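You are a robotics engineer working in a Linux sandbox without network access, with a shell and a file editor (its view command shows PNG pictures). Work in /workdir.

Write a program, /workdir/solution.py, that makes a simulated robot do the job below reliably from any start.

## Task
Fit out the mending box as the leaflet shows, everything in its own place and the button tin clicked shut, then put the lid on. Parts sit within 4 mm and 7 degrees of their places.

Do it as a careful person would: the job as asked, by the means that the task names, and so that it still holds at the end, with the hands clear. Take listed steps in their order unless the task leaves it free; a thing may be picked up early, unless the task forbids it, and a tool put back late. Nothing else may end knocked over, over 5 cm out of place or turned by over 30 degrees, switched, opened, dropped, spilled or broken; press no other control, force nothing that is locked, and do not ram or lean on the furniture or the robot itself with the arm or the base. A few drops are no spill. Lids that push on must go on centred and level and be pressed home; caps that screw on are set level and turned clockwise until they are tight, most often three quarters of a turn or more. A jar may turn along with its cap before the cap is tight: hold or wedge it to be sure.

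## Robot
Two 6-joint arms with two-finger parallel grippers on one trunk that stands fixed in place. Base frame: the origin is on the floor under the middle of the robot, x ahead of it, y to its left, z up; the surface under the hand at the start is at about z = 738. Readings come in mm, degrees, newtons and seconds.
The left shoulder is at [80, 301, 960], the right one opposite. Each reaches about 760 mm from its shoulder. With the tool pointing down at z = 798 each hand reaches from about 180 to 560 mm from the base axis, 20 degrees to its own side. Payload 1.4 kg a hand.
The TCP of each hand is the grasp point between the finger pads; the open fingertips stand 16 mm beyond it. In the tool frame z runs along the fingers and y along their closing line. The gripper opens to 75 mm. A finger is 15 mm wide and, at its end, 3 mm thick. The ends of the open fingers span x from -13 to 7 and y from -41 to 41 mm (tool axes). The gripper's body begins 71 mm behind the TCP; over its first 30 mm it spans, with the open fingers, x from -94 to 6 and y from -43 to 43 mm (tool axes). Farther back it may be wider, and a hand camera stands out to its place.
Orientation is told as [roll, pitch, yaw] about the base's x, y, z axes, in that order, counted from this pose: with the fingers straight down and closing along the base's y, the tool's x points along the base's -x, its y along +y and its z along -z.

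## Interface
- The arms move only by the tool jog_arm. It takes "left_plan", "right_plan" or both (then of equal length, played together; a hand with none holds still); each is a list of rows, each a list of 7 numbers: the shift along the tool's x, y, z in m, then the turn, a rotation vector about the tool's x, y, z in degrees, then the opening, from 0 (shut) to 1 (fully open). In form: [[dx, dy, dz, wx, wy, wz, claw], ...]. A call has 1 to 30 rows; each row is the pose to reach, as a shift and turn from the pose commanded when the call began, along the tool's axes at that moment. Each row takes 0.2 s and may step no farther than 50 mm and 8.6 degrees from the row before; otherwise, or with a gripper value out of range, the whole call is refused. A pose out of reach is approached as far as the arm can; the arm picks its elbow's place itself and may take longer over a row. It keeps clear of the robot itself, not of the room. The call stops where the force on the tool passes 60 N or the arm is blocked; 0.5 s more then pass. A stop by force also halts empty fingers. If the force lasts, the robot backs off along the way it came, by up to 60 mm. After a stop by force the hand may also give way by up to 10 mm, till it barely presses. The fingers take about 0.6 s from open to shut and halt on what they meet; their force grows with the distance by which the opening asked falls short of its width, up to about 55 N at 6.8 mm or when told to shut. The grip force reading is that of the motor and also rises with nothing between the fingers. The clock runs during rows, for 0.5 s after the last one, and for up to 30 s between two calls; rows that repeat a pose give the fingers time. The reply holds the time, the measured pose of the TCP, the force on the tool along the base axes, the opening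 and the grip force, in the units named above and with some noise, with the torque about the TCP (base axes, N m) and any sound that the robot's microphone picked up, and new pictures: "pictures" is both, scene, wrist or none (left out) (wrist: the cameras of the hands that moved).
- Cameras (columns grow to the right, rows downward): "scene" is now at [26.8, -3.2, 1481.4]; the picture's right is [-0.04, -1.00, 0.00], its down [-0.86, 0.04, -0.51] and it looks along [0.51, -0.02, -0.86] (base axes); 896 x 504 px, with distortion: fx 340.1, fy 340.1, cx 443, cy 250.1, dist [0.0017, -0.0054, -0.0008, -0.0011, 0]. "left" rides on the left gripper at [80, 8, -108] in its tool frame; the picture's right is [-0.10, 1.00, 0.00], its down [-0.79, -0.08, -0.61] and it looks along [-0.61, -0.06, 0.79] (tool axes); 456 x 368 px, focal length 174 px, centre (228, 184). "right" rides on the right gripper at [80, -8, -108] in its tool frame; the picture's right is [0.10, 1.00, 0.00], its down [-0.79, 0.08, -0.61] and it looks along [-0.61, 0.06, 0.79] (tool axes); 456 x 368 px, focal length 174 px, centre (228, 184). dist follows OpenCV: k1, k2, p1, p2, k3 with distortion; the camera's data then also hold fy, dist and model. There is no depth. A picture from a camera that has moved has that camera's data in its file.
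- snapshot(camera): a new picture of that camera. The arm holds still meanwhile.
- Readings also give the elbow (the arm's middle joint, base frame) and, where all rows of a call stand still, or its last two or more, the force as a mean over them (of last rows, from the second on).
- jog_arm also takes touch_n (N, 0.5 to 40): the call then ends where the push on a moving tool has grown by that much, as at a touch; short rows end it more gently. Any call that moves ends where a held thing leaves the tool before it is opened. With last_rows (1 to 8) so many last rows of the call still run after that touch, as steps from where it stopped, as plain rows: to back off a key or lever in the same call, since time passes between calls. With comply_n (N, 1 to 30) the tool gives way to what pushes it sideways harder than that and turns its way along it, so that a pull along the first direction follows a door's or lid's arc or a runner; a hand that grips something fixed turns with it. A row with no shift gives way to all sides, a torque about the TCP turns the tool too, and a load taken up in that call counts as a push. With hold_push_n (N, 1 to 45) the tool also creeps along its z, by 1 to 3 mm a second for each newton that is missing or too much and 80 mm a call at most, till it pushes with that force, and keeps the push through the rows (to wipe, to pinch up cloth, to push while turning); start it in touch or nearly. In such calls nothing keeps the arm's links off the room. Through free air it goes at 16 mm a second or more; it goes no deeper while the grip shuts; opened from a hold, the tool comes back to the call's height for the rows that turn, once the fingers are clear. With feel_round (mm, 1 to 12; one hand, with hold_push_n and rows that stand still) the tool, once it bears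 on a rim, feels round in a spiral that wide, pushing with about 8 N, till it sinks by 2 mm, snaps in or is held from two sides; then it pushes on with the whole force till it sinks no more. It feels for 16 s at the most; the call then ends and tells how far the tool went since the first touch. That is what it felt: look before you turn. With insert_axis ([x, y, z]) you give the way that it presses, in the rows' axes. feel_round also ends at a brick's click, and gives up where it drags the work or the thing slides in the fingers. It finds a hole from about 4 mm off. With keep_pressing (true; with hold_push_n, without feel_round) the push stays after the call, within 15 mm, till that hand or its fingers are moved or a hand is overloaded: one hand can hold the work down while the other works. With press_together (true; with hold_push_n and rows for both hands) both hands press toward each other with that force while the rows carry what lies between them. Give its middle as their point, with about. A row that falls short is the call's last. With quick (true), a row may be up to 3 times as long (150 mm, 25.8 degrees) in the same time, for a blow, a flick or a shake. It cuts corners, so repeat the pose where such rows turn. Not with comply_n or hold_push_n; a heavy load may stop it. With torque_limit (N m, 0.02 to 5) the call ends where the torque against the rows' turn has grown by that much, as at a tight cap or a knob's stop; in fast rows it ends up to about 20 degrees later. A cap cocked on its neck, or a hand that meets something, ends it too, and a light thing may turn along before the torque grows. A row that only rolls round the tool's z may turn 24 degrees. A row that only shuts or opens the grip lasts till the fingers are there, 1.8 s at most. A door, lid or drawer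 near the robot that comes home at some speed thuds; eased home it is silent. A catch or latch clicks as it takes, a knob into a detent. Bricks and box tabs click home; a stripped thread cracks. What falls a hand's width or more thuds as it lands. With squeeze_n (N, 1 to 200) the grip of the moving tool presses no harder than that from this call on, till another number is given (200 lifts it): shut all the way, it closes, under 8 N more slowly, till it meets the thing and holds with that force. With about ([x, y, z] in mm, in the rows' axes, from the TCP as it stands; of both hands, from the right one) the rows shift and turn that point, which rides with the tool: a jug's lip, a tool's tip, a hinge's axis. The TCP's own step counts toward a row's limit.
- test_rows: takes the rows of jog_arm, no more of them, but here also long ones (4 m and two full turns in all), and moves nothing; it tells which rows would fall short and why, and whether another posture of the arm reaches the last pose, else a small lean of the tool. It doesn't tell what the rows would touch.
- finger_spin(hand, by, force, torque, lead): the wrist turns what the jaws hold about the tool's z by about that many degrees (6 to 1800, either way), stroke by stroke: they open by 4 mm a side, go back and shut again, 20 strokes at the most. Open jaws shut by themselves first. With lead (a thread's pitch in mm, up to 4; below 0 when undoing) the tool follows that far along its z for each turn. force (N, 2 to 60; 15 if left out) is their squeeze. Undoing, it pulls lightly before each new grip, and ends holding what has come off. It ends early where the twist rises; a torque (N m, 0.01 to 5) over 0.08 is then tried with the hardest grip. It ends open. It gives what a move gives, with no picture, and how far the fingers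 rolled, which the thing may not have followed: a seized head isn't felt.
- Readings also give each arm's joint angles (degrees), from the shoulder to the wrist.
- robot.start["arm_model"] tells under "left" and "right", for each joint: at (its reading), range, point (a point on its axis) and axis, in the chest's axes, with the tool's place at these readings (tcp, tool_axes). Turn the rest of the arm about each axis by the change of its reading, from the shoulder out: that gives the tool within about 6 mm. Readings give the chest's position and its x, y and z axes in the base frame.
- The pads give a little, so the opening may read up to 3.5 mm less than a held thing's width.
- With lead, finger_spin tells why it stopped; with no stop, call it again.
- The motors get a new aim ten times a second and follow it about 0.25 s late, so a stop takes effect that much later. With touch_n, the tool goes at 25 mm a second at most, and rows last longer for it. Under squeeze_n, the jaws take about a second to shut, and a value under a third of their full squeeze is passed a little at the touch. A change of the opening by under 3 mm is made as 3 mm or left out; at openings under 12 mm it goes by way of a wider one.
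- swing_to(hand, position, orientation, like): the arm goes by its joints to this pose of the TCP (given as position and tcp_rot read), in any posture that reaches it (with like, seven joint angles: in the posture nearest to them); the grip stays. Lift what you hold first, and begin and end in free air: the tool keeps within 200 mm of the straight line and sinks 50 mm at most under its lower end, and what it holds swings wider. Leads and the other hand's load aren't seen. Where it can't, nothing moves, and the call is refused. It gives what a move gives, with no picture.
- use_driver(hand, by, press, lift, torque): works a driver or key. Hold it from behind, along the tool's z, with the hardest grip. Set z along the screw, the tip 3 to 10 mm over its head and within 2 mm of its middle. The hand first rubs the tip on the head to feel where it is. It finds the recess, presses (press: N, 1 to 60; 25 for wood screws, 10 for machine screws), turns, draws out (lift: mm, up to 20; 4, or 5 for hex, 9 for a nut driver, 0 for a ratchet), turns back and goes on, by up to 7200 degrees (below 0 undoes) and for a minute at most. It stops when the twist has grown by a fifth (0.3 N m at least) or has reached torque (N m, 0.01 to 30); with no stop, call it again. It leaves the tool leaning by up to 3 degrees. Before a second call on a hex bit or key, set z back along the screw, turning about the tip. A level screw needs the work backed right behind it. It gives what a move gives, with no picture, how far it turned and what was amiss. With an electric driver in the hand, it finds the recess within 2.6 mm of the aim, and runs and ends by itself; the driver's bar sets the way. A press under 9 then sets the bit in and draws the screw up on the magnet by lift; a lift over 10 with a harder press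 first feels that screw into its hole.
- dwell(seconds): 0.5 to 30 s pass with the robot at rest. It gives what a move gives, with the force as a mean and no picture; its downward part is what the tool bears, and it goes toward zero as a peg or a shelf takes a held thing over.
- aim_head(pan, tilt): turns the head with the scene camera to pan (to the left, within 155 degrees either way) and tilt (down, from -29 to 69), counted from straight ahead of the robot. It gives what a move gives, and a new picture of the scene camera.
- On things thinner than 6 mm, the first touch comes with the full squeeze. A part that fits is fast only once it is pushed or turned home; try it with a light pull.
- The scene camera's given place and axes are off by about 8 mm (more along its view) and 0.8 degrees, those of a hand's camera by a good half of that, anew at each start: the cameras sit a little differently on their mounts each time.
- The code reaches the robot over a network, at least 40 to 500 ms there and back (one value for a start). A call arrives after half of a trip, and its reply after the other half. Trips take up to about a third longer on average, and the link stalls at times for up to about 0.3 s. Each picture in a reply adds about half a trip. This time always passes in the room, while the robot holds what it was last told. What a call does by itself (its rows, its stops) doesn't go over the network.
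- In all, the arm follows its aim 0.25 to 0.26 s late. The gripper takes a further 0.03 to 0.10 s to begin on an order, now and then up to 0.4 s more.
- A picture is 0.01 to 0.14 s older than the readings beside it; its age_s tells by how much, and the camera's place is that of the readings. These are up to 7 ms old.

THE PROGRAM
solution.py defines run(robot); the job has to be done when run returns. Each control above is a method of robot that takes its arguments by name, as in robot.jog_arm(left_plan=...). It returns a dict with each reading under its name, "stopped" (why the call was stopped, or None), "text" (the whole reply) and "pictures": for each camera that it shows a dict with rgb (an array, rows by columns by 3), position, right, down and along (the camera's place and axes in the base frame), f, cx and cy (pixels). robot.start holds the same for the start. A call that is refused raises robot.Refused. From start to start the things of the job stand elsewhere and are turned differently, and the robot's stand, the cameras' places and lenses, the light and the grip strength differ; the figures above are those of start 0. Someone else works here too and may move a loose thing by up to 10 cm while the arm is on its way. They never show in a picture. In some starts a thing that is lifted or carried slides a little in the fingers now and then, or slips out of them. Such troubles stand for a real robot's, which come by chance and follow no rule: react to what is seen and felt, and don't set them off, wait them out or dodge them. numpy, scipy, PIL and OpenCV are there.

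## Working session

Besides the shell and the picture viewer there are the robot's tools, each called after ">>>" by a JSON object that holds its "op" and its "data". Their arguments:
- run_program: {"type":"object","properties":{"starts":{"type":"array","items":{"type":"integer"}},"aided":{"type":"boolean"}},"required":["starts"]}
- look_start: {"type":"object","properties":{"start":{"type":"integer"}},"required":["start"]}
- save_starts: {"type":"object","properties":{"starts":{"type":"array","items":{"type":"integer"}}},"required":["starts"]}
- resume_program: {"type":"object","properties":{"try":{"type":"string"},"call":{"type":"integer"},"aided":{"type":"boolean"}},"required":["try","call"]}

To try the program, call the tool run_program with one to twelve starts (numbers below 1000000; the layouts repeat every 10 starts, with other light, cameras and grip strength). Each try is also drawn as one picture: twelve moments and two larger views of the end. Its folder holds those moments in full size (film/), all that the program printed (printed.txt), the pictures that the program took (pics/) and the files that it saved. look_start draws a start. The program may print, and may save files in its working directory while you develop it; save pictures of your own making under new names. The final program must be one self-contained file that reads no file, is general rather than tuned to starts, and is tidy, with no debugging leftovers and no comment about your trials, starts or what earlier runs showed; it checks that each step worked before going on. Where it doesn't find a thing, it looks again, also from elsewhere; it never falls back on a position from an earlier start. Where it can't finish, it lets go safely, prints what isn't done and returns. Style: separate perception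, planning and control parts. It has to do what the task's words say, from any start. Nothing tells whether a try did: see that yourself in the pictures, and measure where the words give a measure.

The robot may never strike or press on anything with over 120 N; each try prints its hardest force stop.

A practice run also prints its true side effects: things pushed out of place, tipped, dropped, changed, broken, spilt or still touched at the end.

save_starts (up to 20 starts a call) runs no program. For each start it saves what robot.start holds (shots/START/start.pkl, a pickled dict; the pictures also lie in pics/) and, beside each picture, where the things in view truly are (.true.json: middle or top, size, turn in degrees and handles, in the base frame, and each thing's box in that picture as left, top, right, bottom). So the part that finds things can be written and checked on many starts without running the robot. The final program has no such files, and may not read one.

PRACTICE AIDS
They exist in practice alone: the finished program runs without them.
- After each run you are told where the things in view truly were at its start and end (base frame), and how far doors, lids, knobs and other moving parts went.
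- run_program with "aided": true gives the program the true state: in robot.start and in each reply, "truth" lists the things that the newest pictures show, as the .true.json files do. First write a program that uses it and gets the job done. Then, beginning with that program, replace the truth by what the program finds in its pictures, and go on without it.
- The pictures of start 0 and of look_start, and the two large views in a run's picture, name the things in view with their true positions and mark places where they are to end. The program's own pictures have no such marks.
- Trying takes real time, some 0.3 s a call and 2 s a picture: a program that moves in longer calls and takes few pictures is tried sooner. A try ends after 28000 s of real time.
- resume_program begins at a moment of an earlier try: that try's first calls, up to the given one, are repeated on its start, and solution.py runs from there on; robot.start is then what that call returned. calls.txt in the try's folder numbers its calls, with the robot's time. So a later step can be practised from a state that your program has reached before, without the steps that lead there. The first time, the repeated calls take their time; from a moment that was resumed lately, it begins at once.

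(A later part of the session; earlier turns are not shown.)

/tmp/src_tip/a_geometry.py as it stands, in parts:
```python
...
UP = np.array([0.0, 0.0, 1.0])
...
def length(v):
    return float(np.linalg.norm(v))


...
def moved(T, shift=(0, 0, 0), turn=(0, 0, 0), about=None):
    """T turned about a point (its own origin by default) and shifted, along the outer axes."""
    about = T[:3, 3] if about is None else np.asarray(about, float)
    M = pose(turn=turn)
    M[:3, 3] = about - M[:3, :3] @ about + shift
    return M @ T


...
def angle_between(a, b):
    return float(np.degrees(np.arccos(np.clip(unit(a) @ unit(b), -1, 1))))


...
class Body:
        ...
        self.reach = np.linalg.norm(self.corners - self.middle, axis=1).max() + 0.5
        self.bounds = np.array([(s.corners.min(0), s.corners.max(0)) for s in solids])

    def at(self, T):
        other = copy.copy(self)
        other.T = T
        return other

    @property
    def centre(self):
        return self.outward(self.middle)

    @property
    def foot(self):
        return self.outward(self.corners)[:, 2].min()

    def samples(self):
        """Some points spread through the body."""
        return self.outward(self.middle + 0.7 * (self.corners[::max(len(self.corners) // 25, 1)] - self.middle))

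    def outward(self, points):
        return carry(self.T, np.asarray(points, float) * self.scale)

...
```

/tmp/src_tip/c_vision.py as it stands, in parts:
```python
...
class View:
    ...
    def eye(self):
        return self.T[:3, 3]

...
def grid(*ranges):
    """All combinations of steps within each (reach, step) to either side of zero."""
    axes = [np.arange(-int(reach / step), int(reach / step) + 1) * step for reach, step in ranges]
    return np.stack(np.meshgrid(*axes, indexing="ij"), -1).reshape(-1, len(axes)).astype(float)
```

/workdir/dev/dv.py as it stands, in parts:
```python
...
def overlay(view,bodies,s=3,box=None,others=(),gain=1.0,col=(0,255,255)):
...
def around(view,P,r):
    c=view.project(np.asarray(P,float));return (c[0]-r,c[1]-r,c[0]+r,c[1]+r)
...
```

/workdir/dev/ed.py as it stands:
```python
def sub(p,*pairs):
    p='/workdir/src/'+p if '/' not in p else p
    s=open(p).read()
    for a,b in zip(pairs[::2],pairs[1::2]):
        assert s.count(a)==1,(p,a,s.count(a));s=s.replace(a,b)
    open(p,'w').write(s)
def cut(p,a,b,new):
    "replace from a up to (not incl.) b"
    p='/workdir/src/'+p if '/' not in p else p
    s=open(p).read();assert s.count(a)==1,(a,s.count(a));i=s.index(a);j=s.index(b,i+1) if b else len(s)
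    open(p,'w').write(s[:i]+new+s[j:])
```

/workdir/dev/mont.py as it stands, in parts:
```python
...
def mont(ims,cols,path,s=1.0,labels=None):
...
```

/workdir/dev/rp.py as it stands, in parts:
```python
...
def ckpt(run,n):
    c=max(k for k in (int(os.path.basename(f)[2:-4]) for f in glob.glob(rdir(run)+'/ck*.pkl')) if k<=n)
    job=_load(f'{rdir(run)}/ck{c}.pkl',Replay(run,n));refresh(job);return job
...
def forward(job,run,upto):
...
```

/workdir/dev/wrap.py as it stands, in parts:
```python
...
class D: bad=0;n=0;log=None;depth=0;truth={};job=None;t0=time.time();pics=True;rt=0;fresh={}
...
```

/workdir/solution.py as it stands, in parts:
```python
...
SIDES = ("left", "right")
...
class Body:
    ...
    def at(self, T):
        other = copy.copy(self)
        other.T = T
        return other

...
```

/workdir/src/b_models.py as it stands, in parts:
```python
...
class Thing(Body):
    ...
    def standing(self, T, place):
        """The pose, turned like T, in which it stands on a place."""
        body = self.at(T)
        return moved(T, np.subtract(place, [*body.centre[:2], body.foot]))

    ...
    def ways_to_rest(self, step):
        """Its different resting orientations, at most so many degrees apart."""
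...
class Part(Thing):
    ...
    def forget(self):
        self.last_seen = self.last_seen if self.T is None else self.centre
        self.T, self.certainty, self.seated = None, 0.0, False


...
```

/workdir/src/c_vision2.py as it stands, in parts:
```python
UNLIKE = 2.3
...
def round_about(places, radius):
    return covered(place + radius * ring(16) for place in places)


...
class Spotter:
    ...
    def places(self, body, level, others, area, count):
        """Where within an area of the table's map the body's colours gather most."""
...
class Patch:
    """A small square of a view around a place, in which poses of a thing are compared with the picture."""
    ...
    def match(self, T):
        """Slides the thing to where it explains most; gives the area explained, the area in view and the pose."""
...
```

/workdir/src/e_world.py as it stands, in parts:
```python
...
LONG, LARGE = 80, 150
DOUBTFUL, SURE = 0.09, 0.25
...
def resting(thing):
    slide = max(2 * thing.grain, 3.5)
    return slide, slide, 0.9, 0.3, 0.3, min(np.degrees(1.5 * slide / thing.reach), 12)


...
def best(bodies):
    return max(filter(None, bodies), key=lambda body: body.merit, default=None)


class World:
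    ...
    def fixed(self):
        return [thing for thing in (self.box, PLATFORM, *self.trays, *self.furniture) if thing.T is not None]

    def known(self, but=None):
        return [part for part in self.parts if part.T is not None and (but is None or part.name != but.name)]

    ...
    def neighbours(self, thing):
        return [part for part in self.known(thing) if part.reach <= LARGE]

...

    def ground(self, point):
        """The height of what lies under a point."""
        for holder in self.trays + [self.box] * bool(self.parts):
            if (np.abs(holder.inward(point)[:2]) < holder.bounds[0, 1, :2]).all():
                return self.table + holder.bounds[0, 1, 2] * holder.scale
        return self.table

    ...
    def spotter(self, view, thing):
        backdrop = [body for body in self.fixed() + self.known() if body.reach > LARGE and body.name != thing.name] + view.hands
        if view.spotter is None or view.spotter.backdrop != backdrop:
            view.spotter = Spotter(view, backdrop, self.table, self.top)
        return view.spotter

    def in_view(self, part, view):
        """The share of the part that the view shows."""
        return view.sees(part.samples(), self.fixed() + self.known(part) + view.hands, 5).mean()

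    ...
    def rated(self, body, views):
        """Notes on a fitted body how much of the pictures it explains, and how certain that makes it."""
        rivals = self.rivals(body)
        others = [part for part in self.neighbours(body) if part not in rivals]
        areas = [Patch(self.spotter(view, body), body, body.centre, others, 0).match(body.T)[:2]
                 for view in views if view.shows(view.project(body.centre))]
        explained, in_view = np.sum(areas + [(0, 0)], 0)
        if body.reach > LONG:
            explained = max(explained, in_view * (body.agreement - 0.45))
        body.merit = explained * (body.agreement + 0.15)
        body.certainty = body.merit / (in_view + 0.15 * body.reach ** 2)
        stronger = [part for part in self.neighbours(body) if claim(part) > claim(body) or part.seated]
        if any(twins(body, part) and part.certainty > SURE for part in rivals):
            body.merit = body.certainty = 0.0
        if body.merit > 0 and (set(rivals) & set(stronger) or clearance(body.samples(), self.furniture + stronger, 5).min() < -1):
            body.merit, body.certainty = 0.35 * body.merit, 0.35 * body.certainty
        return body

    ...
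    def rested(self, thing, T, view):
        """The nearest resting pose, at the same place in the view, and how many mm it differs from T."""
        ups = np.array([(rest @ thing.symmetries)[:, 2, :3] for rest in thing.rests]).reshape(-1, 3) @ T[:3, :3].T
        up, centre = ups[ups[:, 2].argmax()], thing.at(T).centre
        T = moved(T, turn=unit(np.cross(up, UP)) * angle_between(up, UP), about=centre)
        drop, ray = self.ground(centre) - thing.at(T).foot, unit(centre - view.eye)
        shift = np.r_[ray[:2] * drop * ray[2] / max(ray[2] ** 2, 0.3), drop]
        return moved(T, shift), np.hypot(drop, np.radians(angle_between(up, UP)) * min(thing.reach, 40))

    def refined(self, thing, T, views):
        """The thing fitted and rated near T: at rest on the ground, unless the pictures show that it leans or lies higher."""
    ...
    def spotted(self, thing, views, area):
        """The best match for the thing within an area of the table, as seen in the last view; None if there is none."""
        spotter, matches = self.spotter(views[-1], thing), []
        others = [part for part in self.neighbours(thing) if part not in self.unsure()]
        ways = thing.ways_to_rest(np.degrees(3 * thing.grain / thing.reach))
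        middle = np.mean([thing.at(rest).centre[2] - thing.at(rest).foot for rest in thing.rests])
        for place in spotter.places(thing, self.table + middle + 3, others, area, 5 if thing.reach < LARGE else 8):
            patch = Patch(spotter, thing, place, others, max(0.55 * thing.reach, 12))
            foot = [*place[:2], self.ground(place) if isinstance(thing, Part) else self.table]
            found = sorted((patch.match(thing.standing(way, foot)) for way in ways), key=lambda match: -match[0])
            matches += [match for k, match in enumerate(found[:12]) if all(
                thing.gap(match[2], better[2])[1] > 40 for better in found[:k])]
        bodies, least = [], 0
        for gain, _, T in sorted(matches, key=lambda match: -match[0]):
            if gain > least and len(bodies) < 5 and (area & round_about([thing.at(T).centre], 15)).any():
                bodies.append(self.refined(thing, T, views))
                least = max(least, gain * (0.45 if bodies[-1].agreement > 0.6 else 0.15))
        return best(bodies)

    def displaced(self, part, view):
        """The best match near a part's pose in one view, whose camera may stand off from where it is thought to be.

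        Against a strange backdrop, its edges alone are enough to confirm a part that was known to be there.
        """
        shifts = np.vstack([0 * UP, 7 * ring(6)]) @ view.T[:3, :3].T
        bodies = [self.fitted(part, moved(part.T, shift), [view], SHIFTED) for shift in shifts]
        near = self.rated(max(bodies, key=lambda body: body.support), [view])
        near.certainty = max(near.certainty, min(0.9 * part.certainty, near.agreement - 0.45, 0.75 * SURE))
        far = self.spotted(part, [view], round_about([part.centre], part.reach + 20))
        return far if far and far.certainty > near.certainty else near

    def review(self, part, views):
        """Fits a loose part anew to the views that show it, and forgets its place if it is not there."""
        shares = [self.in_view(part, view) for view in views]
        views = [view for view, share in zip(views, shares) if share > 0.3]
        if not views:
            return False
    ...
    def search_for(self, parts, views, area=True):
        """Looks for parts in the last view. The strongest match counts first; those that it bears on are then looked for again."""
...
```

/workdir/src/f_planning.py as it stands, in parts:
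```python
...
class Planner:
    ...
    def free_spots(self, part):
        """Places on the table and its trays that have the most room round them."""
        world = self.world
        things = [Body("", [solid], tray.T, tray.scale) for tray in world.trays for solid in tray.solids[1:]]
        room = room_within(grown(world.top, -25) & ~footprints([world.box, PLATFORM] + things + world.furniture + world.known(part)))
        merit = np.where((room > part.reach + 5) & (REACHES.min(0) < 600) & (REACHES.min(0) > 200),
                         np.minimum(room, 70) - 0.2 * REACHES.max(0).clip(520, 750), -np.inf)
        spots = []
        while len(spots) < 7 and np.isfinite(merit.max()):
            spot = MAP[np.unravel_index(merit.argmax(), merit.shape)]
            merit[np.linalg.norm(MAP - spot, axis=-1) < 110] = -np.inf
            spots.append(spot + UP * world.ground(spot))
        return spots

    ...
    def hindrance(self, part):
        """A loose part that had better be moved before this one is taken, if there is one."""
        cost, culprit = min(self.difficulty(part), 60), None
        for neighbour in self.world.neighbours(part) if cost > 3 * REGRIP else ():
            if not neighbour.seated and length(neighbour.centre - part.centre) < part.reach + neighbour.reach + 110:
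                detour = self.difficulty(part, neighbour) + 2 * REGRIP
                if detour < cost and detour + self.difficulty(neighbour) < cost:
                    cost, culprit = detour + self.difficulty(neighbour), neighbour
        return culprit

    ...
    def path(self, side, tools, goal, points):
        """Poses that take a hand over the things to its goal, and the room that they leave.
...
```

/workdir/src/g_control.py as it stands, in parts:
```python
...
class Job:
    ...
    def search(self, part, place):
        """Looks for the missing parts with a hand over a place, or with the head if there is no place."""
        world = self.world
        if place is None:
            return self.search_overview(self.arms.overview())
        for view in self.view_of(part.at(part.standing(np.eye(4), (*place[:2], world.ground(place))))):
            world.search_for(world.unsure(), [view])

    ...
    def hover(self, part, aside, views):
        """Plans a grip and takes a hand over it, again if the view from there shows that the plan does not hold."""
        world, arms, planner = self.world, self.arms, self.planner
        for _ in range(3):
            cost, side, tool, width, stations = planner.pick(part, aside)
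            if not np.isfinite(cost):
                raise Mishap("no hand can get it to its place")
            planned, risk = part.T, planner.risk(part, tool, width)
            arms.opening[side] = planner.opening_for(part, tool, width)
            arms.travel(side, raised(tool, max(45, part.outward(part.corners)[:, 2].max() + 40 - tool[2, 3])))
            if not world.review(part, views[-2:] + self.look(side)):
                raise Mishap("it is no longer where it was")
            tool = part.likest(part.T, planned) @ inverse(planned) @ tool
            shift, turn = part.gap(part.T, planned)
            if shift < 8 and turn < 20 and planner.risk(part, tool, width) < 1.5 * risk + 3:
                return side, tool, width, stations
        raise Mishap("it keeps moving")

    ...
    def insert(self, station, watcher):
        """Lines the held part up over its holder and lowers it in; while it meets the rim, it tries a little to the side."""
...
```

View /workdir/v/m.png

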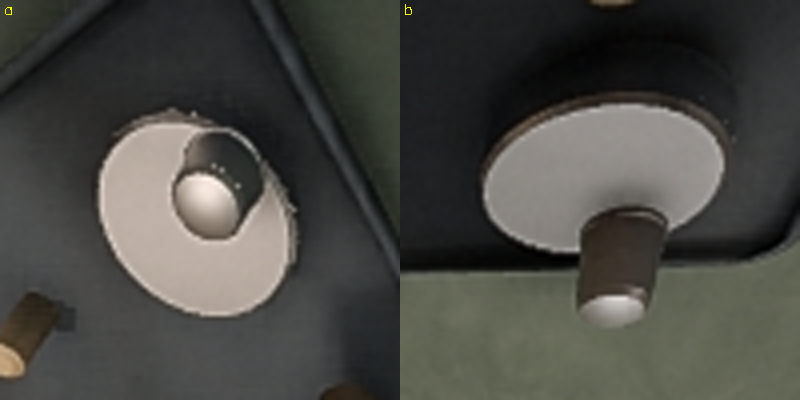

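```bash
cd /workdir && sed -n '/^class Thing/,$p' src/b_models.py
```

```text
class Thing(Body):
    """A body that stands on the table.

    rests are the tilts about its x at which it stays put, the usual one first. It looks the same in
    so many turns about its z, and upside down if it is reversible.
    """

    def __init__(self, name, solids, scale=1.0, paint=None, rests=(0,), turns=1, reversible=False):
        super().__init__(name, solids, None, scale, paint)
        self.rests, self.turns, self.reversible = [pose(turn=(tilt, 0, 0)) for tilt in rests], turns, reversible
        self.flip = moved(np.eye(4), turn=(180, 0, 0), about=self.middle * scale)
        self.symmetries = np.array([way @ spin(360 * k / turns) for way in (np.eye(4), self.flip)[:1 + reversible] for k in range(turns)])
        self.grain = float(np.clip(np.ptp(self.corners, axis=0).min() / 10, self.reach / 55, 10).clip(1.3))
        self.certainty = 0.0

    def standing(self, T, place):
        """The pose, turned like T, in which it stands on a place."""
        body = self.at(T)
        return moved(T, np.subtract(place, [*body.centre[:2], body.foot]))

    def likest(self, T, other):
        """Of the poses that look like T, the one turned most like another."""
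        poses = T @ self.symmetries
        return poses[np.einsum("nij,ij->n", poses[:, :3, :3], other[:3, :3]).argmax()]

    def gap(self, T, other):
        """How far its middle is shifted, and how far it is turned, between two poses."""
        turn = difference(self.likest(T, other), other)[3:]
        turn = np.cross(turn, other[:3, 2]) if self.turns == ROUND else turn
        return length(self.at(T).centre - self.at(other).centre), length(turn)

    def ways_to_rest(self, step):
        """Its different resting orientations, at most so many degrees apart."""
        ways = []
        for rest, angle in itertools.product(self.rests, np.linspace(0, 360, 4 * int(np.ceil(90 / step)), endpoint=False)):
            T = spin(angle) @ rest
            if not ways or np.einsum("nij,mij->nm", (T @ self.symmetries)[:, :3, :3], np.array(ways)[:, :3, :3]).max() < 1 + 2 * np.cos(np.radians(step / 2)):
                ways.append(T)
        return ways


class Part(Thing):
    """A thing that belongs in the box.

    seat is its pose in the box and mouth the height above that at which it enters its holder.
    Each pinch is a point to grip it at, the direction in which the fingers close and its width there.
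    notch is the x of a notch that makes its ends differ. A lid is pushed on, and may have to click.
    What swivels can turn any way in the fingers.
    """

    def __init__(self, name, solids, scale, seat, mouth, pinches, squeeze=22, notch=None, lid=False, clicks=False, swivels=False, **looks):
        super().__init__(name, solids, scale, **looks)
        self.notch, self.lid, self.clicks, self.swivels = notch, lid, clicks, swivels
        self.last_seen, self.origins, self.examined, self.letdowns = None, [], [], []
        self.seat, self.mouth, self.squeeze = moved(seat, seat[:3, 3] * (scale - 1)), mouth * scale, squeeze
        self.pinches = [(np.multiply(point, scale), np.array(closing, float), width * scale) for point, closing, width in pinches]
        self.seated, self.failures, self.trouble = False, 0, "its turn did not come"

    def forget(self):
        self.last_seen = self.last_seen if self.T is None else self.centre
        self.T, self.certainty, self.seated = None, 0.0, False


def round_part(name, solids, scale, place, mouth, heights, width, long=0, level=FLOOR, **more):
    """A part that is pinched across at some heights, or end to end if it is told how long it is."""
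    pinches = [((0, 0, height), (0, 1, 0), width) for height in heights] + [((0, 0, long / 2), UP, long)] * (long > 0)
    return Part(name, solids, scale, pose((*place, level)), mouth, pinches, turns=ROUND, **more)


def divider(name, solids, scale, seat, offsets, **more):
    pinches = [((x, 0, 30), (0, 1, 0), 4) for x in offsets]
    return Part(name, solids, scale, seat, LIP - FLOOR, pinches, squeeze=55, **more)


def reel(colour, scale):
    solids = [Round((4.3, 47.7), 12.2, colour), Round((0, 4.3), 12.9, "beech", 4.4), Round((47.7, 52), 12.9, "beech", 4.4),
              Round((0.3, 51.7), 4.4, "hole")]
    return round_part(colour + " reel", solids, scale, SPINDLES[colour], 35, (43, 34, 26), 26, 52, rests=(0, 90), reversible=True, squeeze=40)


def needle_case(colour, scale):
    solids = [Round((0, 45.6), 7.6, colour)] + lathe([(45.6, 8.2), (59.2, 8.2), (63, 6.3)], "cap")
    return round_part(colour + " needle case", solids, scale, SOCKETS[colour], 17, (50, 40, 30), 16, 63, rests=(0, 90))


def thimble(metal, scale):
    solids = [Round((0, 1.6), 9.8, metal, 7.45), Round((0.3, 1.6), 7.45, "dull " + metal)] + lathe([(1.6, 9.4), (20.1, 7.7), (22, 4.5)], metal)
    return round_part(metal + " thimble", solids, scale, PEGS[metal], 20, (10, 13), 18.5, 22, level=38.8, rests=(0, 94, 180), squeeze=16)


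def tape_measure(scale):
    rim = carry(spin(7.5), ring(24))
    rim *= 25.5 / (np.abs(rim) ** 3.5).sum(1, keepdims=True) ** (1 / 3.5)
    solids = [Hull(np.vstack([rim - UP * 9.1, rim + UP * 9.1]), "pink"), Round((-9.3, 9.3), 11.1, "cap")]
    pinches = [((0, 11, 0), (0, 0, 1), 18), ((0, 4, 0), (1, 0, 0), 50), ((0, 0, 2), (1, 0, 0), 50)]
    return Part("tape measure", solids, scale, pose((*TAPE_FRAME, FLOOR + 25.2), (90, 0, 0)), 11.5, pinches,
                rests=(90, 0), turns=4, reversible=True, squeeze=18)


def leaflet_steps(scale):
    """The parts, step by step as the leaflet has them put in."""
    tin = [Round((0, 43.8), 22.5, "tin", 19.4), Round((1, 45.5), 19.4, "buttons")]
    cushion = [Dome(17.3, 27.2, 26.25, 26.7, "crimson"), Round((0, 17.3), 25.2, "beech")]
    mushroom = [Dome(47.1, 47.1, 21.1, 16, "orange"), Round((42.6, 47.1), (20.6, 21.1), "orange"), Round((0, 42.6), 9.1, "beech")]
    return [
        [divider("long divider", divider_solids(134.3, SHORT_SLOTS, (21, 42), (0, 21)), scale,
                 pose((0, LONG_SLOT, FLOOR)), (0, 22, 70, 100), turns=2)],
        [divider(f"short divider {k + 1}", divider_solids(84.3, [LONG_SLOT], (0, 21), (21, 42)), scale,
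                 pose((x, 0, FLOOR), (0, 0, 90)), (-8, -35, 46, -60, 62), notch=LONG_SLOT)
         for k, x in enumerate(SHORT_SLOTS)],
        [reel(colour, scale) for colour in SPINDLES],
        [needle_case(colour, scale) for colour in SOCKETS] + [thimble(metal, scale) for metal in PEGS],
        [round_part("button tin", tin, scale, TIN_RING, 8, (34, 38), 44.5, rests=(0, 90), squeeze=16),
         round_part("pin cushion", cushion, scale, CUSHION_RING, 8, (27, 30), 52, rests=(0, 90), squeeze=16)],
        [round_part("tin lid", lathe([(0, 26.15), (11.2, 26), (12.6, 23)], "silver"), scale, TIN_RING, 11, (6, 8), 52,
                    level=FLOOR + 37, squeeze=16, lid=True, clicks=True)],
        [round_part("darning mushroom", mushroom, scale, MUSHROOM_SOCKET, 19.5, (47,), 42, rests=(0, 75), squeeze=40, swivels=True), tape_measure(scale)],
        [Part("box lid", lid_solids(), scale, pose((0, 0, SHOULDER)), LIP - SHOULDER,
              [((x, 0, 57), (0, 1, 0), 13.4) for x in (0, 12, 22)], squeeze=55, lid=True, turns=2)],
    ]


PLATFORM = Body("platform", [block((-300, 152), (-400, 400), (840, 894), "hand"), Round((894, 1250), 25, "hand")], np.eye(4))
```

```bash
cd /workdir && cat src/c_vision2.py | sed -n '/^class Spotter/,$p'; ls runs | grep -E "start(6|16|26)$"
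```

```text
class Spotter:
    """Finds things in one view by their colours, where the backdrop does not explain the picture."""

    def __init__(self, view, backdrop, level, top):
        self.view, self.backdrop = view, backdrop
        shape = view.rgb.shape[:2]
        depth, expected, owner = trace(backdrop, view.eye, view.rays(pixel_grid(*view.size)).reshape(-1, 3))
        grounds = np.array([body.solids[0].paint for body in backdrop] + ["table"])[owner].reshape(shape)
        colours = chroma(blurred(view.rgb, 0.7))
        strange, light, cover = np.full(shape, UNLIKE), np.zeros(shape), np.full(shape, 1e-3)
        spots = view.on_level(pixel_grid(*view.size), level)[..., :2]
        over_top = view.sample((spots - MAP[0, 0, :2]) / CELL, np.float32(top)) > 0.5
        misfits, hues = {paint: np.full(shape, np.inf) for paint in ("table", "tray")}, {"table": 1.0}
        self.clear, self.vivid = grounds != "hand", np.linalg.norm(colours[..., :2], axis=-1) > 0.2
        for paint in misfits:
            usual, samples = chroma(np.float32(PAINT[paint])), colours[(grounds == paint) & over_top][::7]
            if len(samples) < 50:
                continue
            hues[paint] = commonest(samples[:, :2], usual[:2])
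            off = (colours[..., :2] - hues[paint]) / 0.02
            bright = colours[..., 2] > np.median(samples[:, 2]) + 0.33
            misfits[paint] = (off * off).sum(-1) + 2 * bright
            bare = (grounds == paint) & (misfits[paint] < 2)
            for _ in range(2):
                weight, total = blurred(bare, 10) + 1e-4, blurred(bare * (colours[..., 2] - usual[2]), 10)
                brighter = colours[..., 2] - usual[2] - total / weight
                bare &= np.abs(brighter) < 0.3
            light, cover = light + total, cover + weight
            gap = np.dstack([off, np.maximum(brighter, 0) / 0.14, np.minimum(brighter, 0) / 0.55])
            strange = np.minimum(strange, np.where(weight > 0.01, unlike(gap), UNLIKE))
        if view.camera == "scene":
            self.bare = self.clear & expanse(colours[..., :2], hues["table"])
            self.like_tray = misfits["tray"] < np.minimum(misfits["table"], 2)
        light = np.clip(blurred(light, 12) / blurred(cover, 12), -0.8, 0.4)
        self.lit = np.float32(view.rgb * np.exp(-0.8 * light)[..., None])
        built = np.where(np.isin(grounds, ("table", "tray")), UNLIKE, unlike_paint(tint(self.lit), tint(expected).reshape(*shape, 3)))
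        built[(grounds == "table") & ~over_top] = 1.0
        built[grounds == "paper"] *= 0.75
        built[~self.clear] = 0
        self.strange = np.float32(np.minimum(strange, ndimage.minimum_filter(built, 3)))
        self.screen = np.float32(np.where(np.isin(grounds, ("paper", "basket")), depth.reshape(shape), 1e4))

    def mapped(self, image, level):
        pixels = self.view.project(MAP + UP * level)
        return (self.view.sample(pixels, np.float32(image)) > 0.5) & self.view.shows(pixels)

    def places(self, body, level, others, area, count):
        """Where within an area of the table's map the body's colours gather most."""
        view = self.view
        points = MAP + UP * level
        pixels = view.project(points)
        strange = self.strange.copy()
        for other in others:
            corners = view.project(other.outward(other.corners))
            if np.abs(corners).max() < 5000:
                cv2.fillConvexPoly(strange, cv2.convexHull(np.int32(corners.round())), 0)
        seen = tint(view.sample(pixels, self.lit))
        shades = tint(np.outer((1, 0.7, 0.45), PAINT[body.paint]))
        gain = view.sample(pixels, strange) - 0.4 - np.min([unlike(seen - shade) for shade in shades], 0)
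        unscreened = view.sample(pixels, self.screen) > np.linalg.norm(points - view.eye, axis=-1)
        gain = np.maximum(gain, 0) * view.shows(pixels) * grown(area, 30) * unscreened
        width = 0.4 * body.reach / CELL
        gain = (blurred(gain, width) - 0.8 * blurred(gain, 2.2 * width)) * area
        places, least = [], 0.1 * max(gain.max(), 0.02)
        while len(places) < count and gain.max() > least:
            places.append(points[np.unravel_index(gain.argmax(), gain.shape)])
            gain[np.linalg.norm(points - places[-1], axis=-1) < max(0.85 * body.reach, 20)] = 0
        return places


class Patch:
    """A small square of a view around a place, in which poses of a thing are compared with the picture."""

    def __init__(self, spotter, thing, place, others, leeway):
        self.view, self.thing, self.place = view, _, _ = spotter.view, thing, place
        distance, along = length(place - view.eye), unit(place - view.eye)
        self.grain = max(thing.grain, 0.6 * distance / view.f)
        self.width, self.slide = 2 * int(thing.reach * thing.scale * 1.1 / self.grain) + 7, int(leeway / self.grain)
        right = unit(np.cross(along, view.T[:3, 1]))
        self.axes = np.array([right, np.cross(along, right)]) * self.grain
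        size = self.width + 2 * self.slide
        points = place + (pixel_grid(size, size) - size // 2) @ self.axes
        pixels, rays = view.project(points), unit(points - view.eye)
        self.seen = tint(view.sample(pixels, spotter.lit))
        depth, colour, owner = (a.reshape(size, size, *a.shape[1:]) for a in trace(others + spotter.backdrop, view.eye, rays.reshape(-1, 3)))
        explained = np.where((owner >= 0) & (owner < len(others)), 0.7 * unlike_paint(self.seen, tint(colour)), UNLIKE)
        self.strange = np.minimum(view.sample(pixels, spotter.strange), ndimage.minimum_filter(explained, 3))
        self.open = (depth > distance - 0.6 * thing.reach) & view.shows(pixels)
        self.rays = rays[self.slide:size - self.slide, self.slide:size - self.slide].reshape(-1, 3)
        self.gains = {}

    def gain(self, key, colour):
        """How much better than the backdrop this colour explains each pixel, for each slide."""
        if key not in self.gains:
            gain = np.float32((self.strange - 0.3 - unlike_paint(self.seen, tint(colour))) * self.open)
            self.gains[key] = np.lib.stride_tricks.sliding_window_view(gain, (2 * self.slide + 1,) * 2)
        return self.gains[key]

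    def centred(self, T, point):
        """The pose shifted on its level until the thing's middle is seen at a point."""
        middle = self.thing.at(T).centre
        return moved(T, self.view.on_level(self.view.project(point), middle[2]) - middle) if self.slide else T

    def match(self, T):
        """Slides the thing to where it explains most; gives the area explained, the area in view and the pose."""
        T = self.centred(T, self.place)
        _, colour, owner = trace([self.thing.at(T)], self.view.eye, self.rays)
        gap, nearest = ndimage.distance_transform_edt(owner.reshape(-1, self.width) < 0, return_indices=True)
        rows, columns = np.nonzero(gap <= 3)
        colour = colour.reshape(-1, self.width, 3)[tuple(nearest[:, rows, columns])]
        keys, firsts, groups = np.unique(np.round(np.log(colour) * 5) @ [1, 64, 4096], return_index=True, return_inverse=True)
        inside, beside, total = gap[rows, columns] == 0, gap[rows, columns] > 1, np.zeros((2 * self.slide + 1,) * 2)
        for group, (key, first) in enumerate(zip(keys, firsts)):
            gain, own, rim = self.gain(key, colour[first]), inside & (groups == group), beside & (groups == group)
            total += gain[rows[own], columns[own]].sum(0) - 0.8 * np.maximum(gain[rows[rim], columns[rim]], 0).sum(0)
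        down, across = np.unravel_index(total.argmax(), total.shape)
        in_view = self.open[rows[inside] + down, columns[inside] + across].sum()
        T = self.centred(T, self.place + (np.array([across, down]) - self.slide) @ self.axes)
        return total.max() / (UNLIKE - 0.3) * self.grain ** 2, in_view * self.grain ** 2, T
004_start6
020_start16
028_start16
030_start16
```

```bash
cd /workdir && python - <<'E'
import sys; sys.path.insert(0,'dev')
from ed import *
sub('src/e_world.py','''    def ground(self, point):
        """The height of what lies under a point."""
''','''    def perches(self, thing):
        """The loose parts that are wide and low enough for a small thing to rest on them."""
        return [part for part in self.neighbours(thing) if thing.reach < LONG and not part.seated and part.certainty > SURE
                and (np.ptp(part.outward(part.corners), axis=0) * (1, 1, -1) > (40, 40, -25)).all()]

    def ground(self, point, thing):
        """The height of what a thing would rest on at a point."""
        for perch in self.perches(thing):
            if length((point - perch.centre)[:2]) < 0.85 * perch.reach:
                return perch.top
''','''drop, ray = self.ground(centre) -''','''drop, ray = self.ground(centre, thing) -''',
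'''        for place in spotter.places(thing, self.table + middle + 3, others, area, 5 if thing.reach < LARGE else 8):
            patch = Patch(spotter, thing, place, others, max(0.55 * thing.reach, 12))
            foot = [*place[:2], self.ground(place) if isinstance(thing, Part) else self.table]
''','''        places = spotter.places(thing, self.table + middle + 3, others, area, 5 if thing.reach < LARGE else 8)
        aloft = [np.r_[perch.centre[:2], perch.top + middle] for perch in self.perches(thing) if self.in_view(perch, views[-1]) > 0.3]
        for place, leeway in [(place, max(0.55 * thing.reach, 12)) for place in places] + [(place, 22) for place in aloft]:
            patch = Patch(spotter, thing, place, others, leeway)
            foot = [*place[:2], self.ground(place, thing) if isinstance(thing, Part) else self.table]
''')
sub('src/a_geometry.py','''    def samples(self):''','''    @property
    def top(self):
        return self.outward(self.corners)[:, 2].max()

    def samples(self):''')
sub('src/f_planning.py','world.ground(spot)','world.ground(spot, part)',
'''            if not neighbour.seated and length(neighbour.centre - part.centre) < part.reach + neighbour.reach + 110:''',
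'''            beside = neighbour.centre[2] > part.foot and length(neighbour.centre - part.centre) < part.reach + neighbour.reach + 110
            if beside and not neighbour.seated:''')
sub('src/g_control.py','world.ground(place)','world.ground(place, part)','part.outward(part.corners)[:, 2].max() + 40','part.top + 40')
E
grep -n "\.top\b" src/*.py | cut -c1-110 | head -20
cat > /tmp/t.py <<'E'
exec(open('/workdir/dev/rp.py').read())
run='030_start16'
job=ckpt(run,541);w=job.world
V=forward(job,run,600)
p=[q for q in w.parts if q.name=='silver thimble'][0]
for n in V:
    for v in V[n]:
        lid=[q for q in w.parts if q.name=='tin lid'][0]
        if w.in_view(lid,v)>.3:
            D.n=n;p.forget();w.search_for([p],[v]);print(n,v.camera,None if p.T is None else (p.centre,angle_between(p.T[:3,2],UP)),lid.centre)
E
python /tmp/t.py | grep -v register
```

```text
src/e_world.py:41:        self.table, self.top = USUAL_TABLE, (np.abs(MAP[..., :2] - (480, 50)) < (330, 680)).
src/e_world.py:81:                return perch.top
src/e_world.py:110:        spread = MAP[::55, ::55][(self.top & (REACHES.min(0) < 700) & ~footprints(self.furn
src/e_world.py:142:            view.spotter = Spotter(view, backdrop, self.table, self.top)
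src/e_world.py:272:        aloft = [np.r_[perch.centre[:2], perch.top + middle] for perch in self.perches(thin
src/e_world.py:330:            free = grown(self.top, 12 if part.reach < LONG else -20) & ~footprints(self.fur
src/e_world.py:421:        self.top = best_rectangle(values, self.box.centre)
src/e_world.py:426:        return best(self.spotted(thing, [view], grown(self.top, -60)) for view in views)
src/e_world.py:473:        alike = self.mapped(views, "like_tray", TRAY_FLOOR) & grown(self.top, -10) & ~grown
src/e_world.py:483:        unknown = grown(self.top & self.mapped(views, "clear") & ~bare & ~grown(hidden, 6),
src/f_planning.py:149:        room = room_within(grown(world.top, -25) & ~footprints([world.box, PLATFORM] + t
src/g_control.py:295:            arms.travel(side, raised(tool, max(45, part.top + 40 - tool[2, 3])))
 543     0s  search_for SilThi:0 [0.5s]
543 left None [406.4 401.3 757. ]
 550     0s  search_for SilThi:11!664 [0.9s]
550 scene (array([ 380.6, -250. ,  761.3]), 94.018668687413) [406.4 401.3 757. ]
 551     0s  search_for SilThi:26!665 [0.8s]
551 scene (array([ 383.5, -250.7,  761.4]), 93.992707676236) [406.4 401.3 757. ]
 554     0s  search_for SilThi:14!140 [0.5s]
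554 right (array([412.1, 551. , 755.3]), 93.99262895808843) [406.4 401.3 757. ]
 559     0s  search_for SilThi:0 [0.5s]
559 left None [406.4 401.3 757. ]
 563     0s  search_for SilThi:0 [0.4s]
563 left None [406.4 401.3 757. ]
 568     0s  search_for SilThi:15!781 [0.5s]
568 right (array([ 336. , -364.8,  761. ]), 94.02477631917417) [406.4 401.3 757. ]
 574     0s  search_for SilThi:13!122 [0.6s]
574 right (array([377.4, 533.3, 755.9]), 93.99953090942316) [406.4 401.3 757. ]
 585     0s  search_for SilThi:0 [0.5s]
585 right None [406.4 401.3 757. ]
 587     0s  search_for SilThi:0 [0.5s]
587 right None [406.4 401.3 757. ]
 589     0s  search_for SilThi:0 [0.5s]
589 right None [406.4 401.3 757. ]
```

```bash
cd /workdir && cat > /tmp/t.py <<'E'
exec(open('/workdir/dev/rp.py').read())
run='030_start16'
job=ckpt(run,541);w=job.world
V=forward(job,run,563)
p=[q for q in w.parts if q.name=='silver thimble'][0];p.forget()
lid=[q for q in w.parts if q.name=='tin lid'][0]
print(lid.certainty,w.perches(p),lid.top,w.table,w.box.scale)
ims=[]
for n in (543,563):
    v=V[n][0]
    print(w.in_view(lid,v))
    l2=w.refined(lid,lid.T,[v]);print('lid',l2.centre,l2.certainty,l2.agreement)
    T=p.standing(np.eye(4),(402,415,lid.top))
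    b=w.refined(p,T,[v]);print(n,b.centre,b.agreement,b.certainty,b.merit)
    sp=w.spotter(v,p)
    pa=Patch(sp,p,np.r_[lid.centre[:2],lid.top+10],[lid],22)
    f=sorted((pa.match(p.standing(way,[*lid.centre[:2],lid.top])) for way in p.ways_to_rest(15)),key=lambda m:-m[0])
    print([(round(m[0]),round(m[1]),p.at(m[2]).centre,round(angle_between(m[2][:3,2],UP))) for m in f[:4]])
    ims.append(overlay(v,[b,lid],4,around(v,lid.centre,50)))
    ims.append(cv2.resize(np.uint8(np.dstack([pa.strange/UNLIKE*255]*3)),(400,400),interpolation=0))
mont(ims,4,'/workdir/v/m.png',0.8)
E
python /tmp/t.py | grep -v register; sed -n 1,60p src/c_vision2.py | grep -A12 "^def unlike\|^def tint\|^UNLIKE"
```

```text
0.550528955898565 [<__main__.Part object at 0x7f4cf7d05bd0>] 763.0686368673854 746.6417041647646 0.9644910398207978
1.0
lid [405.5 396.4 758.6] 0.5507854429817634 0.6404494382022472
543 [400.7 412.2 773.3] 0.7413793103448276 -0.29570808459685255 -113.73753317261965
[(-89, 346, array([393.4, 387.7, 771.8]), 94), (-93, 346, array([394.7, 385.8, 771.8]), 94), (-100, 372, array([389.3, 389.9, 771.8]), 94), (-107, 350, array([394.7, 385.8, 771.8]), 94)]
1.0
lid [405.5 404.  757.3] 0.4498243673451587 0.7792207792207793
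563 [400.4 417.4 775.2] 0.7333333333333333 0.12073247499289057 53.69667496225845
[(49, 361, array([401.4, 425.6, 771.8]), 94), (36, 406, array([400.9, 422.5, 773.7]), 0), (34, 380, array([401.4, 425.6, 771.8]), 94), (31, 383, array([397.1, 425.3, 771.8]), 94)]
UNLIKE = 2.3
CELL = 4.0
MAP = np.stack(np.meshgrid(np.arange(40, 960, CELL), np.arange(-900, 1000, CELL), [0.0]), -1)[:, :, 0]
REACHES = np.array([np.linalg.norm((MAP - SHOULDERS[side])[..., :2], axis=-1) for side in SIDES])


def chroma(rgb):
    """Two numbers for the hue and depth of a colour, and the logarithm of its brightness."""
    total = rgb.sum(-1, keepdims=True) + 45
    return np.concatenate([rgb @ np.float32([[0.71, 0.41], [-0.71, 0.41], [0, -0.82]]) / total, np.log(total)], -1)


def tint(rgb):
    """A colour in units of how much the look of one paint varies."""
    c = chroma(rgb)
    depth = np.linalg.norm(c[..., :2], axis=-1, keepdims=True) + 1e-6
    return np.concatenate([2.8 * c[..., :2] * np.arcsinh(depth / 0.1) / depth, 2.2 * c[..., 2:]], -1)


def unlike(gap):
    return np.minimum(np.log1p((gap * gap).sum(-1)), UNLIKE)


def unlike_paint(seen, expected):
    """How badly a tint fits an expected one; it may well be darker, for lying in a shadow."""
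    gap = seen - expected
    gap[..., 2] = np.maximum(gap[..., 2], 0.6 * gap[..., 2])
    return unlike(gap)


def pixel_grid(width, height):
    return np.stack(np.meshgrid(np.arange(width), np.arange(height)), -1)


def blurred(image, sigma):
    return cv2.GaussianBlur(np.float32(image), (0, 0), sigma)
```

```bash
cd /workdir && sed -n '/^class Outline/,$p' src/c_vision.py
```

```text
class Outline:
    """The visible edges of a body in a view, each with the colours expected across it."""

    ACROSS = np.arange(-3.25, 3.3, 0.5)

    def __init__(self, view, body, others):
        self.view, self.body = view, body
        scene = [body] + [b for b in others if b.name != body.name]
        points, tangents = body.edges(view.eye)
        world = body.outward(points)
        keep = np.flatnonzero(view.shows(view.project(world), 4))
        offset = world[keep] - view.eye
        distance = np.linalg.norm(offset, axis=1)
        keep = keep[trace(scene, view.eye, offset / distance[:, None])[0] > distance - 0.3]
        pixels = view.project(world[keep])
        along = unit(view.project(body.outward(points[keep] + 0.1 * tangents[keep])) - pixels)
        normals = along[:, ::-1] * [1, -1]
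        rays = view.rays(pixels[:, None] + self.ACROSS[:, None] * normals[:, None])
        colours = trace(scene, view.eye, rays.reshape(-1, 3))[1].reshape(-1, len(self.ACROSS), 3)
        steps = np.diff(colours, axis=1)
        clear = np.linalg.norm(steps[:, steps.shape[1] // 2], axis=1) > 22
        self.points, self.pixels, self.normals = points[keep][clear], pixels[clear], normals[clear]
        self.index = keep[clear]
        self.flanks = tint(colours[clear][:, [3, -4]])
        self.plain = np.linalg.norm(steps[clear][:, [3, 4, 5, 7, 8, 9]], axis=-1).sum(1) < 20
        self.steps = ndimage.gaussian_filter1d(steps[clear], 1.7, axis=1, mode="constant")

    def __len__(self):
        return len(self.points)

    def match(self, span):
        """Scores how well the picture agrees with each edge at shifts up to span pixels across it.

        Either the colours change across the edge as expected, or there is a step between the expected hues in any light.
        """
        self.shifts = np.arange(-2 * span, 2 * span + 1) / 2
        across = np.arange(-3.25 - span, 3.3 + span, 0.5)
        line = self.pixels[:, None] + across[:, None] * self.normals[:, None]
        along = (self.normals[:, ::-1] * [1, -1])[:, None]
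        colours = sum(self.view.sample(line + k * along) for k in (-0.8, 0, 0.8)) / 3
        count = self.steps.shape[1]
        window, peak = np.float32(np.exp(-0.5 * ((np.arange(count) - count // 2) / [[4.0], [1.7]]) ** 2))
        slides = np.lib.stride_tricks.sliding_window_view(np.diff(colours, axis=1), count, axis=1)
        common = np.einsum("nsck,nkc->ns", slides, self.steps * window[:, None])
        power = np.einsum("nsck,k->ns", slides * slides, window) + 40
        expected = (self.steps ** 2).sum(2) @ window[:, None]
        step = np.linalg.norm(slides @ (peak * window), axis=-1) / np.sqrt(peak ** 2 @ window * power)
        tints = tint(colours)
        gaps = np.stack([tints[:, k:k + len(self.shifts)] for k in (3, count - 3)], 2) - self.flanks[:, None]
        alike = np.exp(-0.5 * (gaps ** 2).sum(2) @ np.square([0.4, 0.4, 0.15])) * self.plain[:, None]
        self.scores = np.maximum(common / np.sqrt(expected * (power + 0.08 * expected)), step * alike)

    def offsets(self):
        """How far each edge has moved across itself since the outline was taken."""
        return ((self.view.project(self.body.outward(self.points)) - self.pixels) * self.normals).sum(1)

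    def best(self, near, spread):
        """Each edge's most likely shift, given that it lies about so near to a guess, and its score."""
        s = self.scores
        peaks = np.where((s[:, 1:-1] >= s[:, :-2]) & (s[:, 1:-1] > s[:, 2:]), s[:, 1:-1], 0)
        k = (peaks ** 3 / (1 + ((self.shifts[1:-1] - near[:, None]) / spread) ** 2)).argmax(1) + 1
        rows = np.arange(len(s))
        a, b, c = s[rows, k - 1], s[rows, k], s[rows, k + 1]
        return self.shifts[k] + np.clip(0.25 * (c - a) / np.maximum(2 * b - a - c, 1e-6), -0.5, 0.5), peaks[rows, k - 1]

    def confirmed(self):
        """Which of the edges the picture shows where the body now puts them."""
        now = self.offsets()
        shift, score = self.best(now, 0.7)
        return (score > 0.5) & (np.abs(shift - now) < 1)


def agreement(outlines, doubt):
    """The share of the edges that are confirmed, reckoned as if there were so many more that are not."""
    return float(sum(outline.confirmed().sum() for outline in outlines) / (sum(map(len, outlines)) + doubt))


def fit(arrange, count, sights, spans=(5, 2), extra=None):
    """Fits models to pictures.

    arrange(x) places cameras and bodies by count numbers that are a priori standard normal.
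    sights() gives (view, body, other bodies) for all that is to be compared. extra(), if given,
    returns further residuals in units of their uncertainty. Returns x, its covariance and the outlines.
    """
    x, covariance, outlines = np.zeros(count), np.eye(count), []
    for span in spans:
        arrange(x)
        outlines = [o for o in (Outline(*sight) for sight in sights()) if len(o) >= 6]
        if not outlines:
            break

        def readings(values):
            arrange(values)
            return np.concatenate([o.offsets() for o in outlines] + [extra() if extra else []])

        for outline in outlines:
            outline.match(span)
        base = readings(x)
        J = np.array([readings(x + 1e-3 * e) - base for e in np.eye(count)]).T / 1e-3
        ends = np.cumsum([len(o) for o in outlines])
        step = np.zeros(count)
        for spread in np.geomspace(span * 0.8, 0.45, 9):
            now = base + J @ step
            wanted, weights = np.zeros(len(base)), np.ones(len(base))
            for outline, end in zip(outlines, ends):
                rows = slice(end - len(outline), end)
                wanted[rows], score = outline.best(now[rows], spread)
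                trust = np.clip((score - 0.3) / 0.5, 0, 1) ** 2 / (1 + ((wanted[rows] - now[rows]) / spread / 1.5) ** 2) ** 2
                weights[rows] = trust / (spread ** 2 * (1 + len(outline) / 150))
            covariance = np.linalg.inv(J.T @ (J * weights[:, None]) + np.eye(count))
            step = covariance @ (J.T @ (weights * (wanted - base)) - x)
        x = x + step
    arrange(x)
    return x, covariance, outlines


def search(arrange, trials, sight):
    """Of many trial values for arrange, the one whose edges fall best on those of the picture."""
    arrange(np.zeros(trials.shape[1]))
    outline = Outline(*sight)
    view, body = outline.view, outline.body
    if len(outline) < 6:
        return np.zeros(trials.shape[1])
    some = np.linspace(0, len(outline) - 1, min(len(outline), 400)).astype(int)
    drift = []
    for e in np.eye(trials.shape[1]):
        arrange(1e-3 * e)
        drift.append((view.project(body.outward(outline.points[some])) - outline.pixels[some]) / 1e-3)
    smooth = cv2.GaussianBlur(view.rgb, (0, 0), 1.2)
    slopes = [cv2.Sobel(smooth, -1, *order, scale=1 / 8) for order in ((1, 0), (0, 1))]
    strength = np.sqrt((slopes[0] ** 2 + slopes[1] ** 2).sum(2, keepdims=True) + 60)
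    expected = unit(outline.steps[some, 5:8].sum(1))
    scores = []
    for batch in np.array_split(trials, 1 + len(trials) // 1000):
        pixels = outline.pixels[some] + np.tensordot(batch, drift, 1)
        scores.append(sum(np.einsum("tnc,nc->t", view.sample(pixels, slopes[k] / strength) * view.shows(pixels)[..., None],
                                    expected * outline.normals[some, k, None]) for k in (0, 1)))
    best = trials[np.concatenate(scores).argmax()]
    arrange(best)
    return best


def grid(*ranges):
    """All combinations of steps within each (reach, step) to either side of zero."""
    axes = [np.arange(-int(reach / step), int(reach / step) + 1) * step for reach, step in ranges]
    return np.stack(np.meshgrid(*axes, indexing="ij"), -1).reshape(-1, len(axes)).astype(float)
```

```bash
cd /workdir && python - <<'E'
import sys; sys.path.insert(0,'dev')
from ed import *
sub('src/e_world.py','''        places = spotter.places(thing, self.table + middle + 3, others, area, 5 if thing.reach < LARGE else 8)
        aloft = [np.r_[perch.centre[:2], perch.top + middle] for perch in self.perches(thing) if self.in_view(perch, views[-1]) > 0.3]
        for place, leeway in [(place, max(0.55 * thing.reach, 12)) for place in places] + [(place, 22) for place in aloft]:
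            patch = Patch(spotter, thing, place, others, leeway)
''','''        for place in spotter.places(thing, self.table + middle + 3, others, area, 5 if thing.reach < LARGE else 8):
            patch = Patch(spotter, thing, place, others, max(0.55 * thing.reach, 12))
''','''                least = max(least, gain * (0.45 if bodies[-1].agreement > 0.6 else 0.15))
        return best(bodies)
''','''                least = max(least, gain * (0.45 if bodies[-1].agreement > 0.6 else 0.15))
        if views[-1].camera in SIDES and not any(body.certainty > SURE for body in bodies):
            bodies += [self.perched(thing, perch, views) for perch in self.perches(thing)
                       if (area & round_about([perch.centre], perch.reach)).any() and self.in_view(perch, views[-1]) > 0.5]
        return best(bodies)

    def perched(self, thing, perch, views):
        """The best match for a thing on top of another, by its edges, since the two may be of one colour."""
        def fitted(way):
            body = thing.at(start := thing.standing(way, (*perch.centre[:2], perch.top)))

            def arrange(x):
                body.T = moved(start, (*x, 0))

            search(arrange, shifts, (views[-1], body, self.fixed() + self.known(thing) + views[-1].hands))
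            return self.fitted(thing, body.T, views, resting(thing))

        shifts = np.array([shift for shift in grid(*[(perch.reach, 1)] * 2) if length(shift) < 0.8 * perch.reach])
        return self.rated(max(map(fitted, thing.ways_to_rest(30)), key=lambda body: body.support), views)
''','''        if body.reach > LONG:
            explained''','''        if body.reach > LONG or self.perch_under(body.centre, body):
            explained''','''    def ground(self, point, thing):
        """The height of what a thing would rest on at a point."""
        for perch in self.perches(thing):
            if length((point - perch.centre)[:2]) < 0.85 * perch.reach:
                return perch.top
''','''    def perch_under(self, point, thing):
        return next((perch for perch in self.perches(thing) if length((point - perch.centre)[:2]) < 0.9 * perch.reach), None)

    def ground(self, point, thing):
        """The height of what a thing would rest on at a point."""
        if perch := self.perch_under(point, thing):
            return perch.top
''')
E
cat > /tmp/t.py <<'E'
exec(open('/workdir/dev/rp.py').read())
run='030_start16'
job=ckpt(run,541);w=job.world
V=forward(job,run,700)
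p=[q for q in w.parts if q.name=='silver thimble'][0]
lid=[q for q in w.parts if q.name=='tin lid'][0]
import time
for n in V:
    for v in V[n]:
        if w.in_view(lid,v)>.5 and v.camera!='scene':
            D.n=n;p.forget();t=time.time();b=w.perched(p,lid,[v]);print(n,v.camera,round(length(v.eye-lid.centre)),b.centre,round(angle_between(b.T[:3,2],UP)),round(b.agreement,2),round(b.certainty,2),round(time.time()-t,2))
run='030_start12'
job=ckpt(run,300);w=job.world
V=forward(job,run,600)
lid=[q for q in w.parts if q.name=='tin lid'][0]
for n in V:
    for v in V[n]:
        if w.in_view(lid,v)>.5 and v.camera!='scene' and length(v.eye-lid.centre)<400:
            print(n,round(length(v.eye-lid.centre)),[(round(b.agreement,2),round(float(b.certainty),2)) for b in [w.perched(p,lid,[v]) for p in w.parts if p.name in('silver thimble','white reel','black reel')]])
E
python /tmp/t.py | grep -v register
```

```text
543 left 210 [400.7 412.2 773.3] 0 0.79 0.29 0.6
554 right 737 [407.9 421.8 771.6] 94 0.67 0.15 0.77
563 left 199 [400.5 417.7 775. ] 0 0.73 0.23 0.6
568 right 911 [401.8 419.9 772.4] 94 0.66 0.14 0.82
574 right 593 [398.3 425.5 774.1] 0 0.73 0.06 0.76
587 right 795 [401.5 410.7 773.3] 180 0.84 0.35 0.85
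625 left 262 [402.1 421.2 773.8] 0 0.7 0.2 0.6
627 left 190 [405.1 413.  771.8] 94 0.6 0.1 0.59
631 left 210 [399.8 418.8 774.6] 0 0.86 0.38 0.58
633 left 173 [400.  411.7 772.4] 94 0.56 0.07 0.57
648 right 588 [396.2 427.4 773.2] 94 0.82 -0.04 0.72
654 left 304 [400.9 408.3 773.8] 0 0.64 0.14 0.6
278 311 [(0.15, -0.24), (0.11, -0.08), (0.39, -0.03)]
287 296 [(0.22, -0.24), (0.2, -0.08), (0.32, -0.05)]
313 333 [(0.25, -0.07), (0.11, -0.07), (0.36, -0.04)]
316 292 [(0.25, -0.07), (0.2, -0.08), (0.36, -0.04)]
411 132 [(0.29, -0.06), (0.27, -0.07), (0.2, -0.08)]
465 235 [(0.32, -0.05), (0.22, -0.08), (0.35, -0.05)]
467 201 [(0.23, -0.07), (0.19, -0.08), (0.31, -0.06)]
469 178 [(0.21, -0.08), (0.15, -0.08), (0.44, -0.01)]
478 137 [(0.19, -0.08), (0.11, -0.08), (0.38, -0.03)]
527 275 [(0.28, -0.06), (0.15, -0.08), (0.31, -0.06)]
541 299 [(0.27, -0.07), (0.19, -0.08), (0.33, -0.05)]
```

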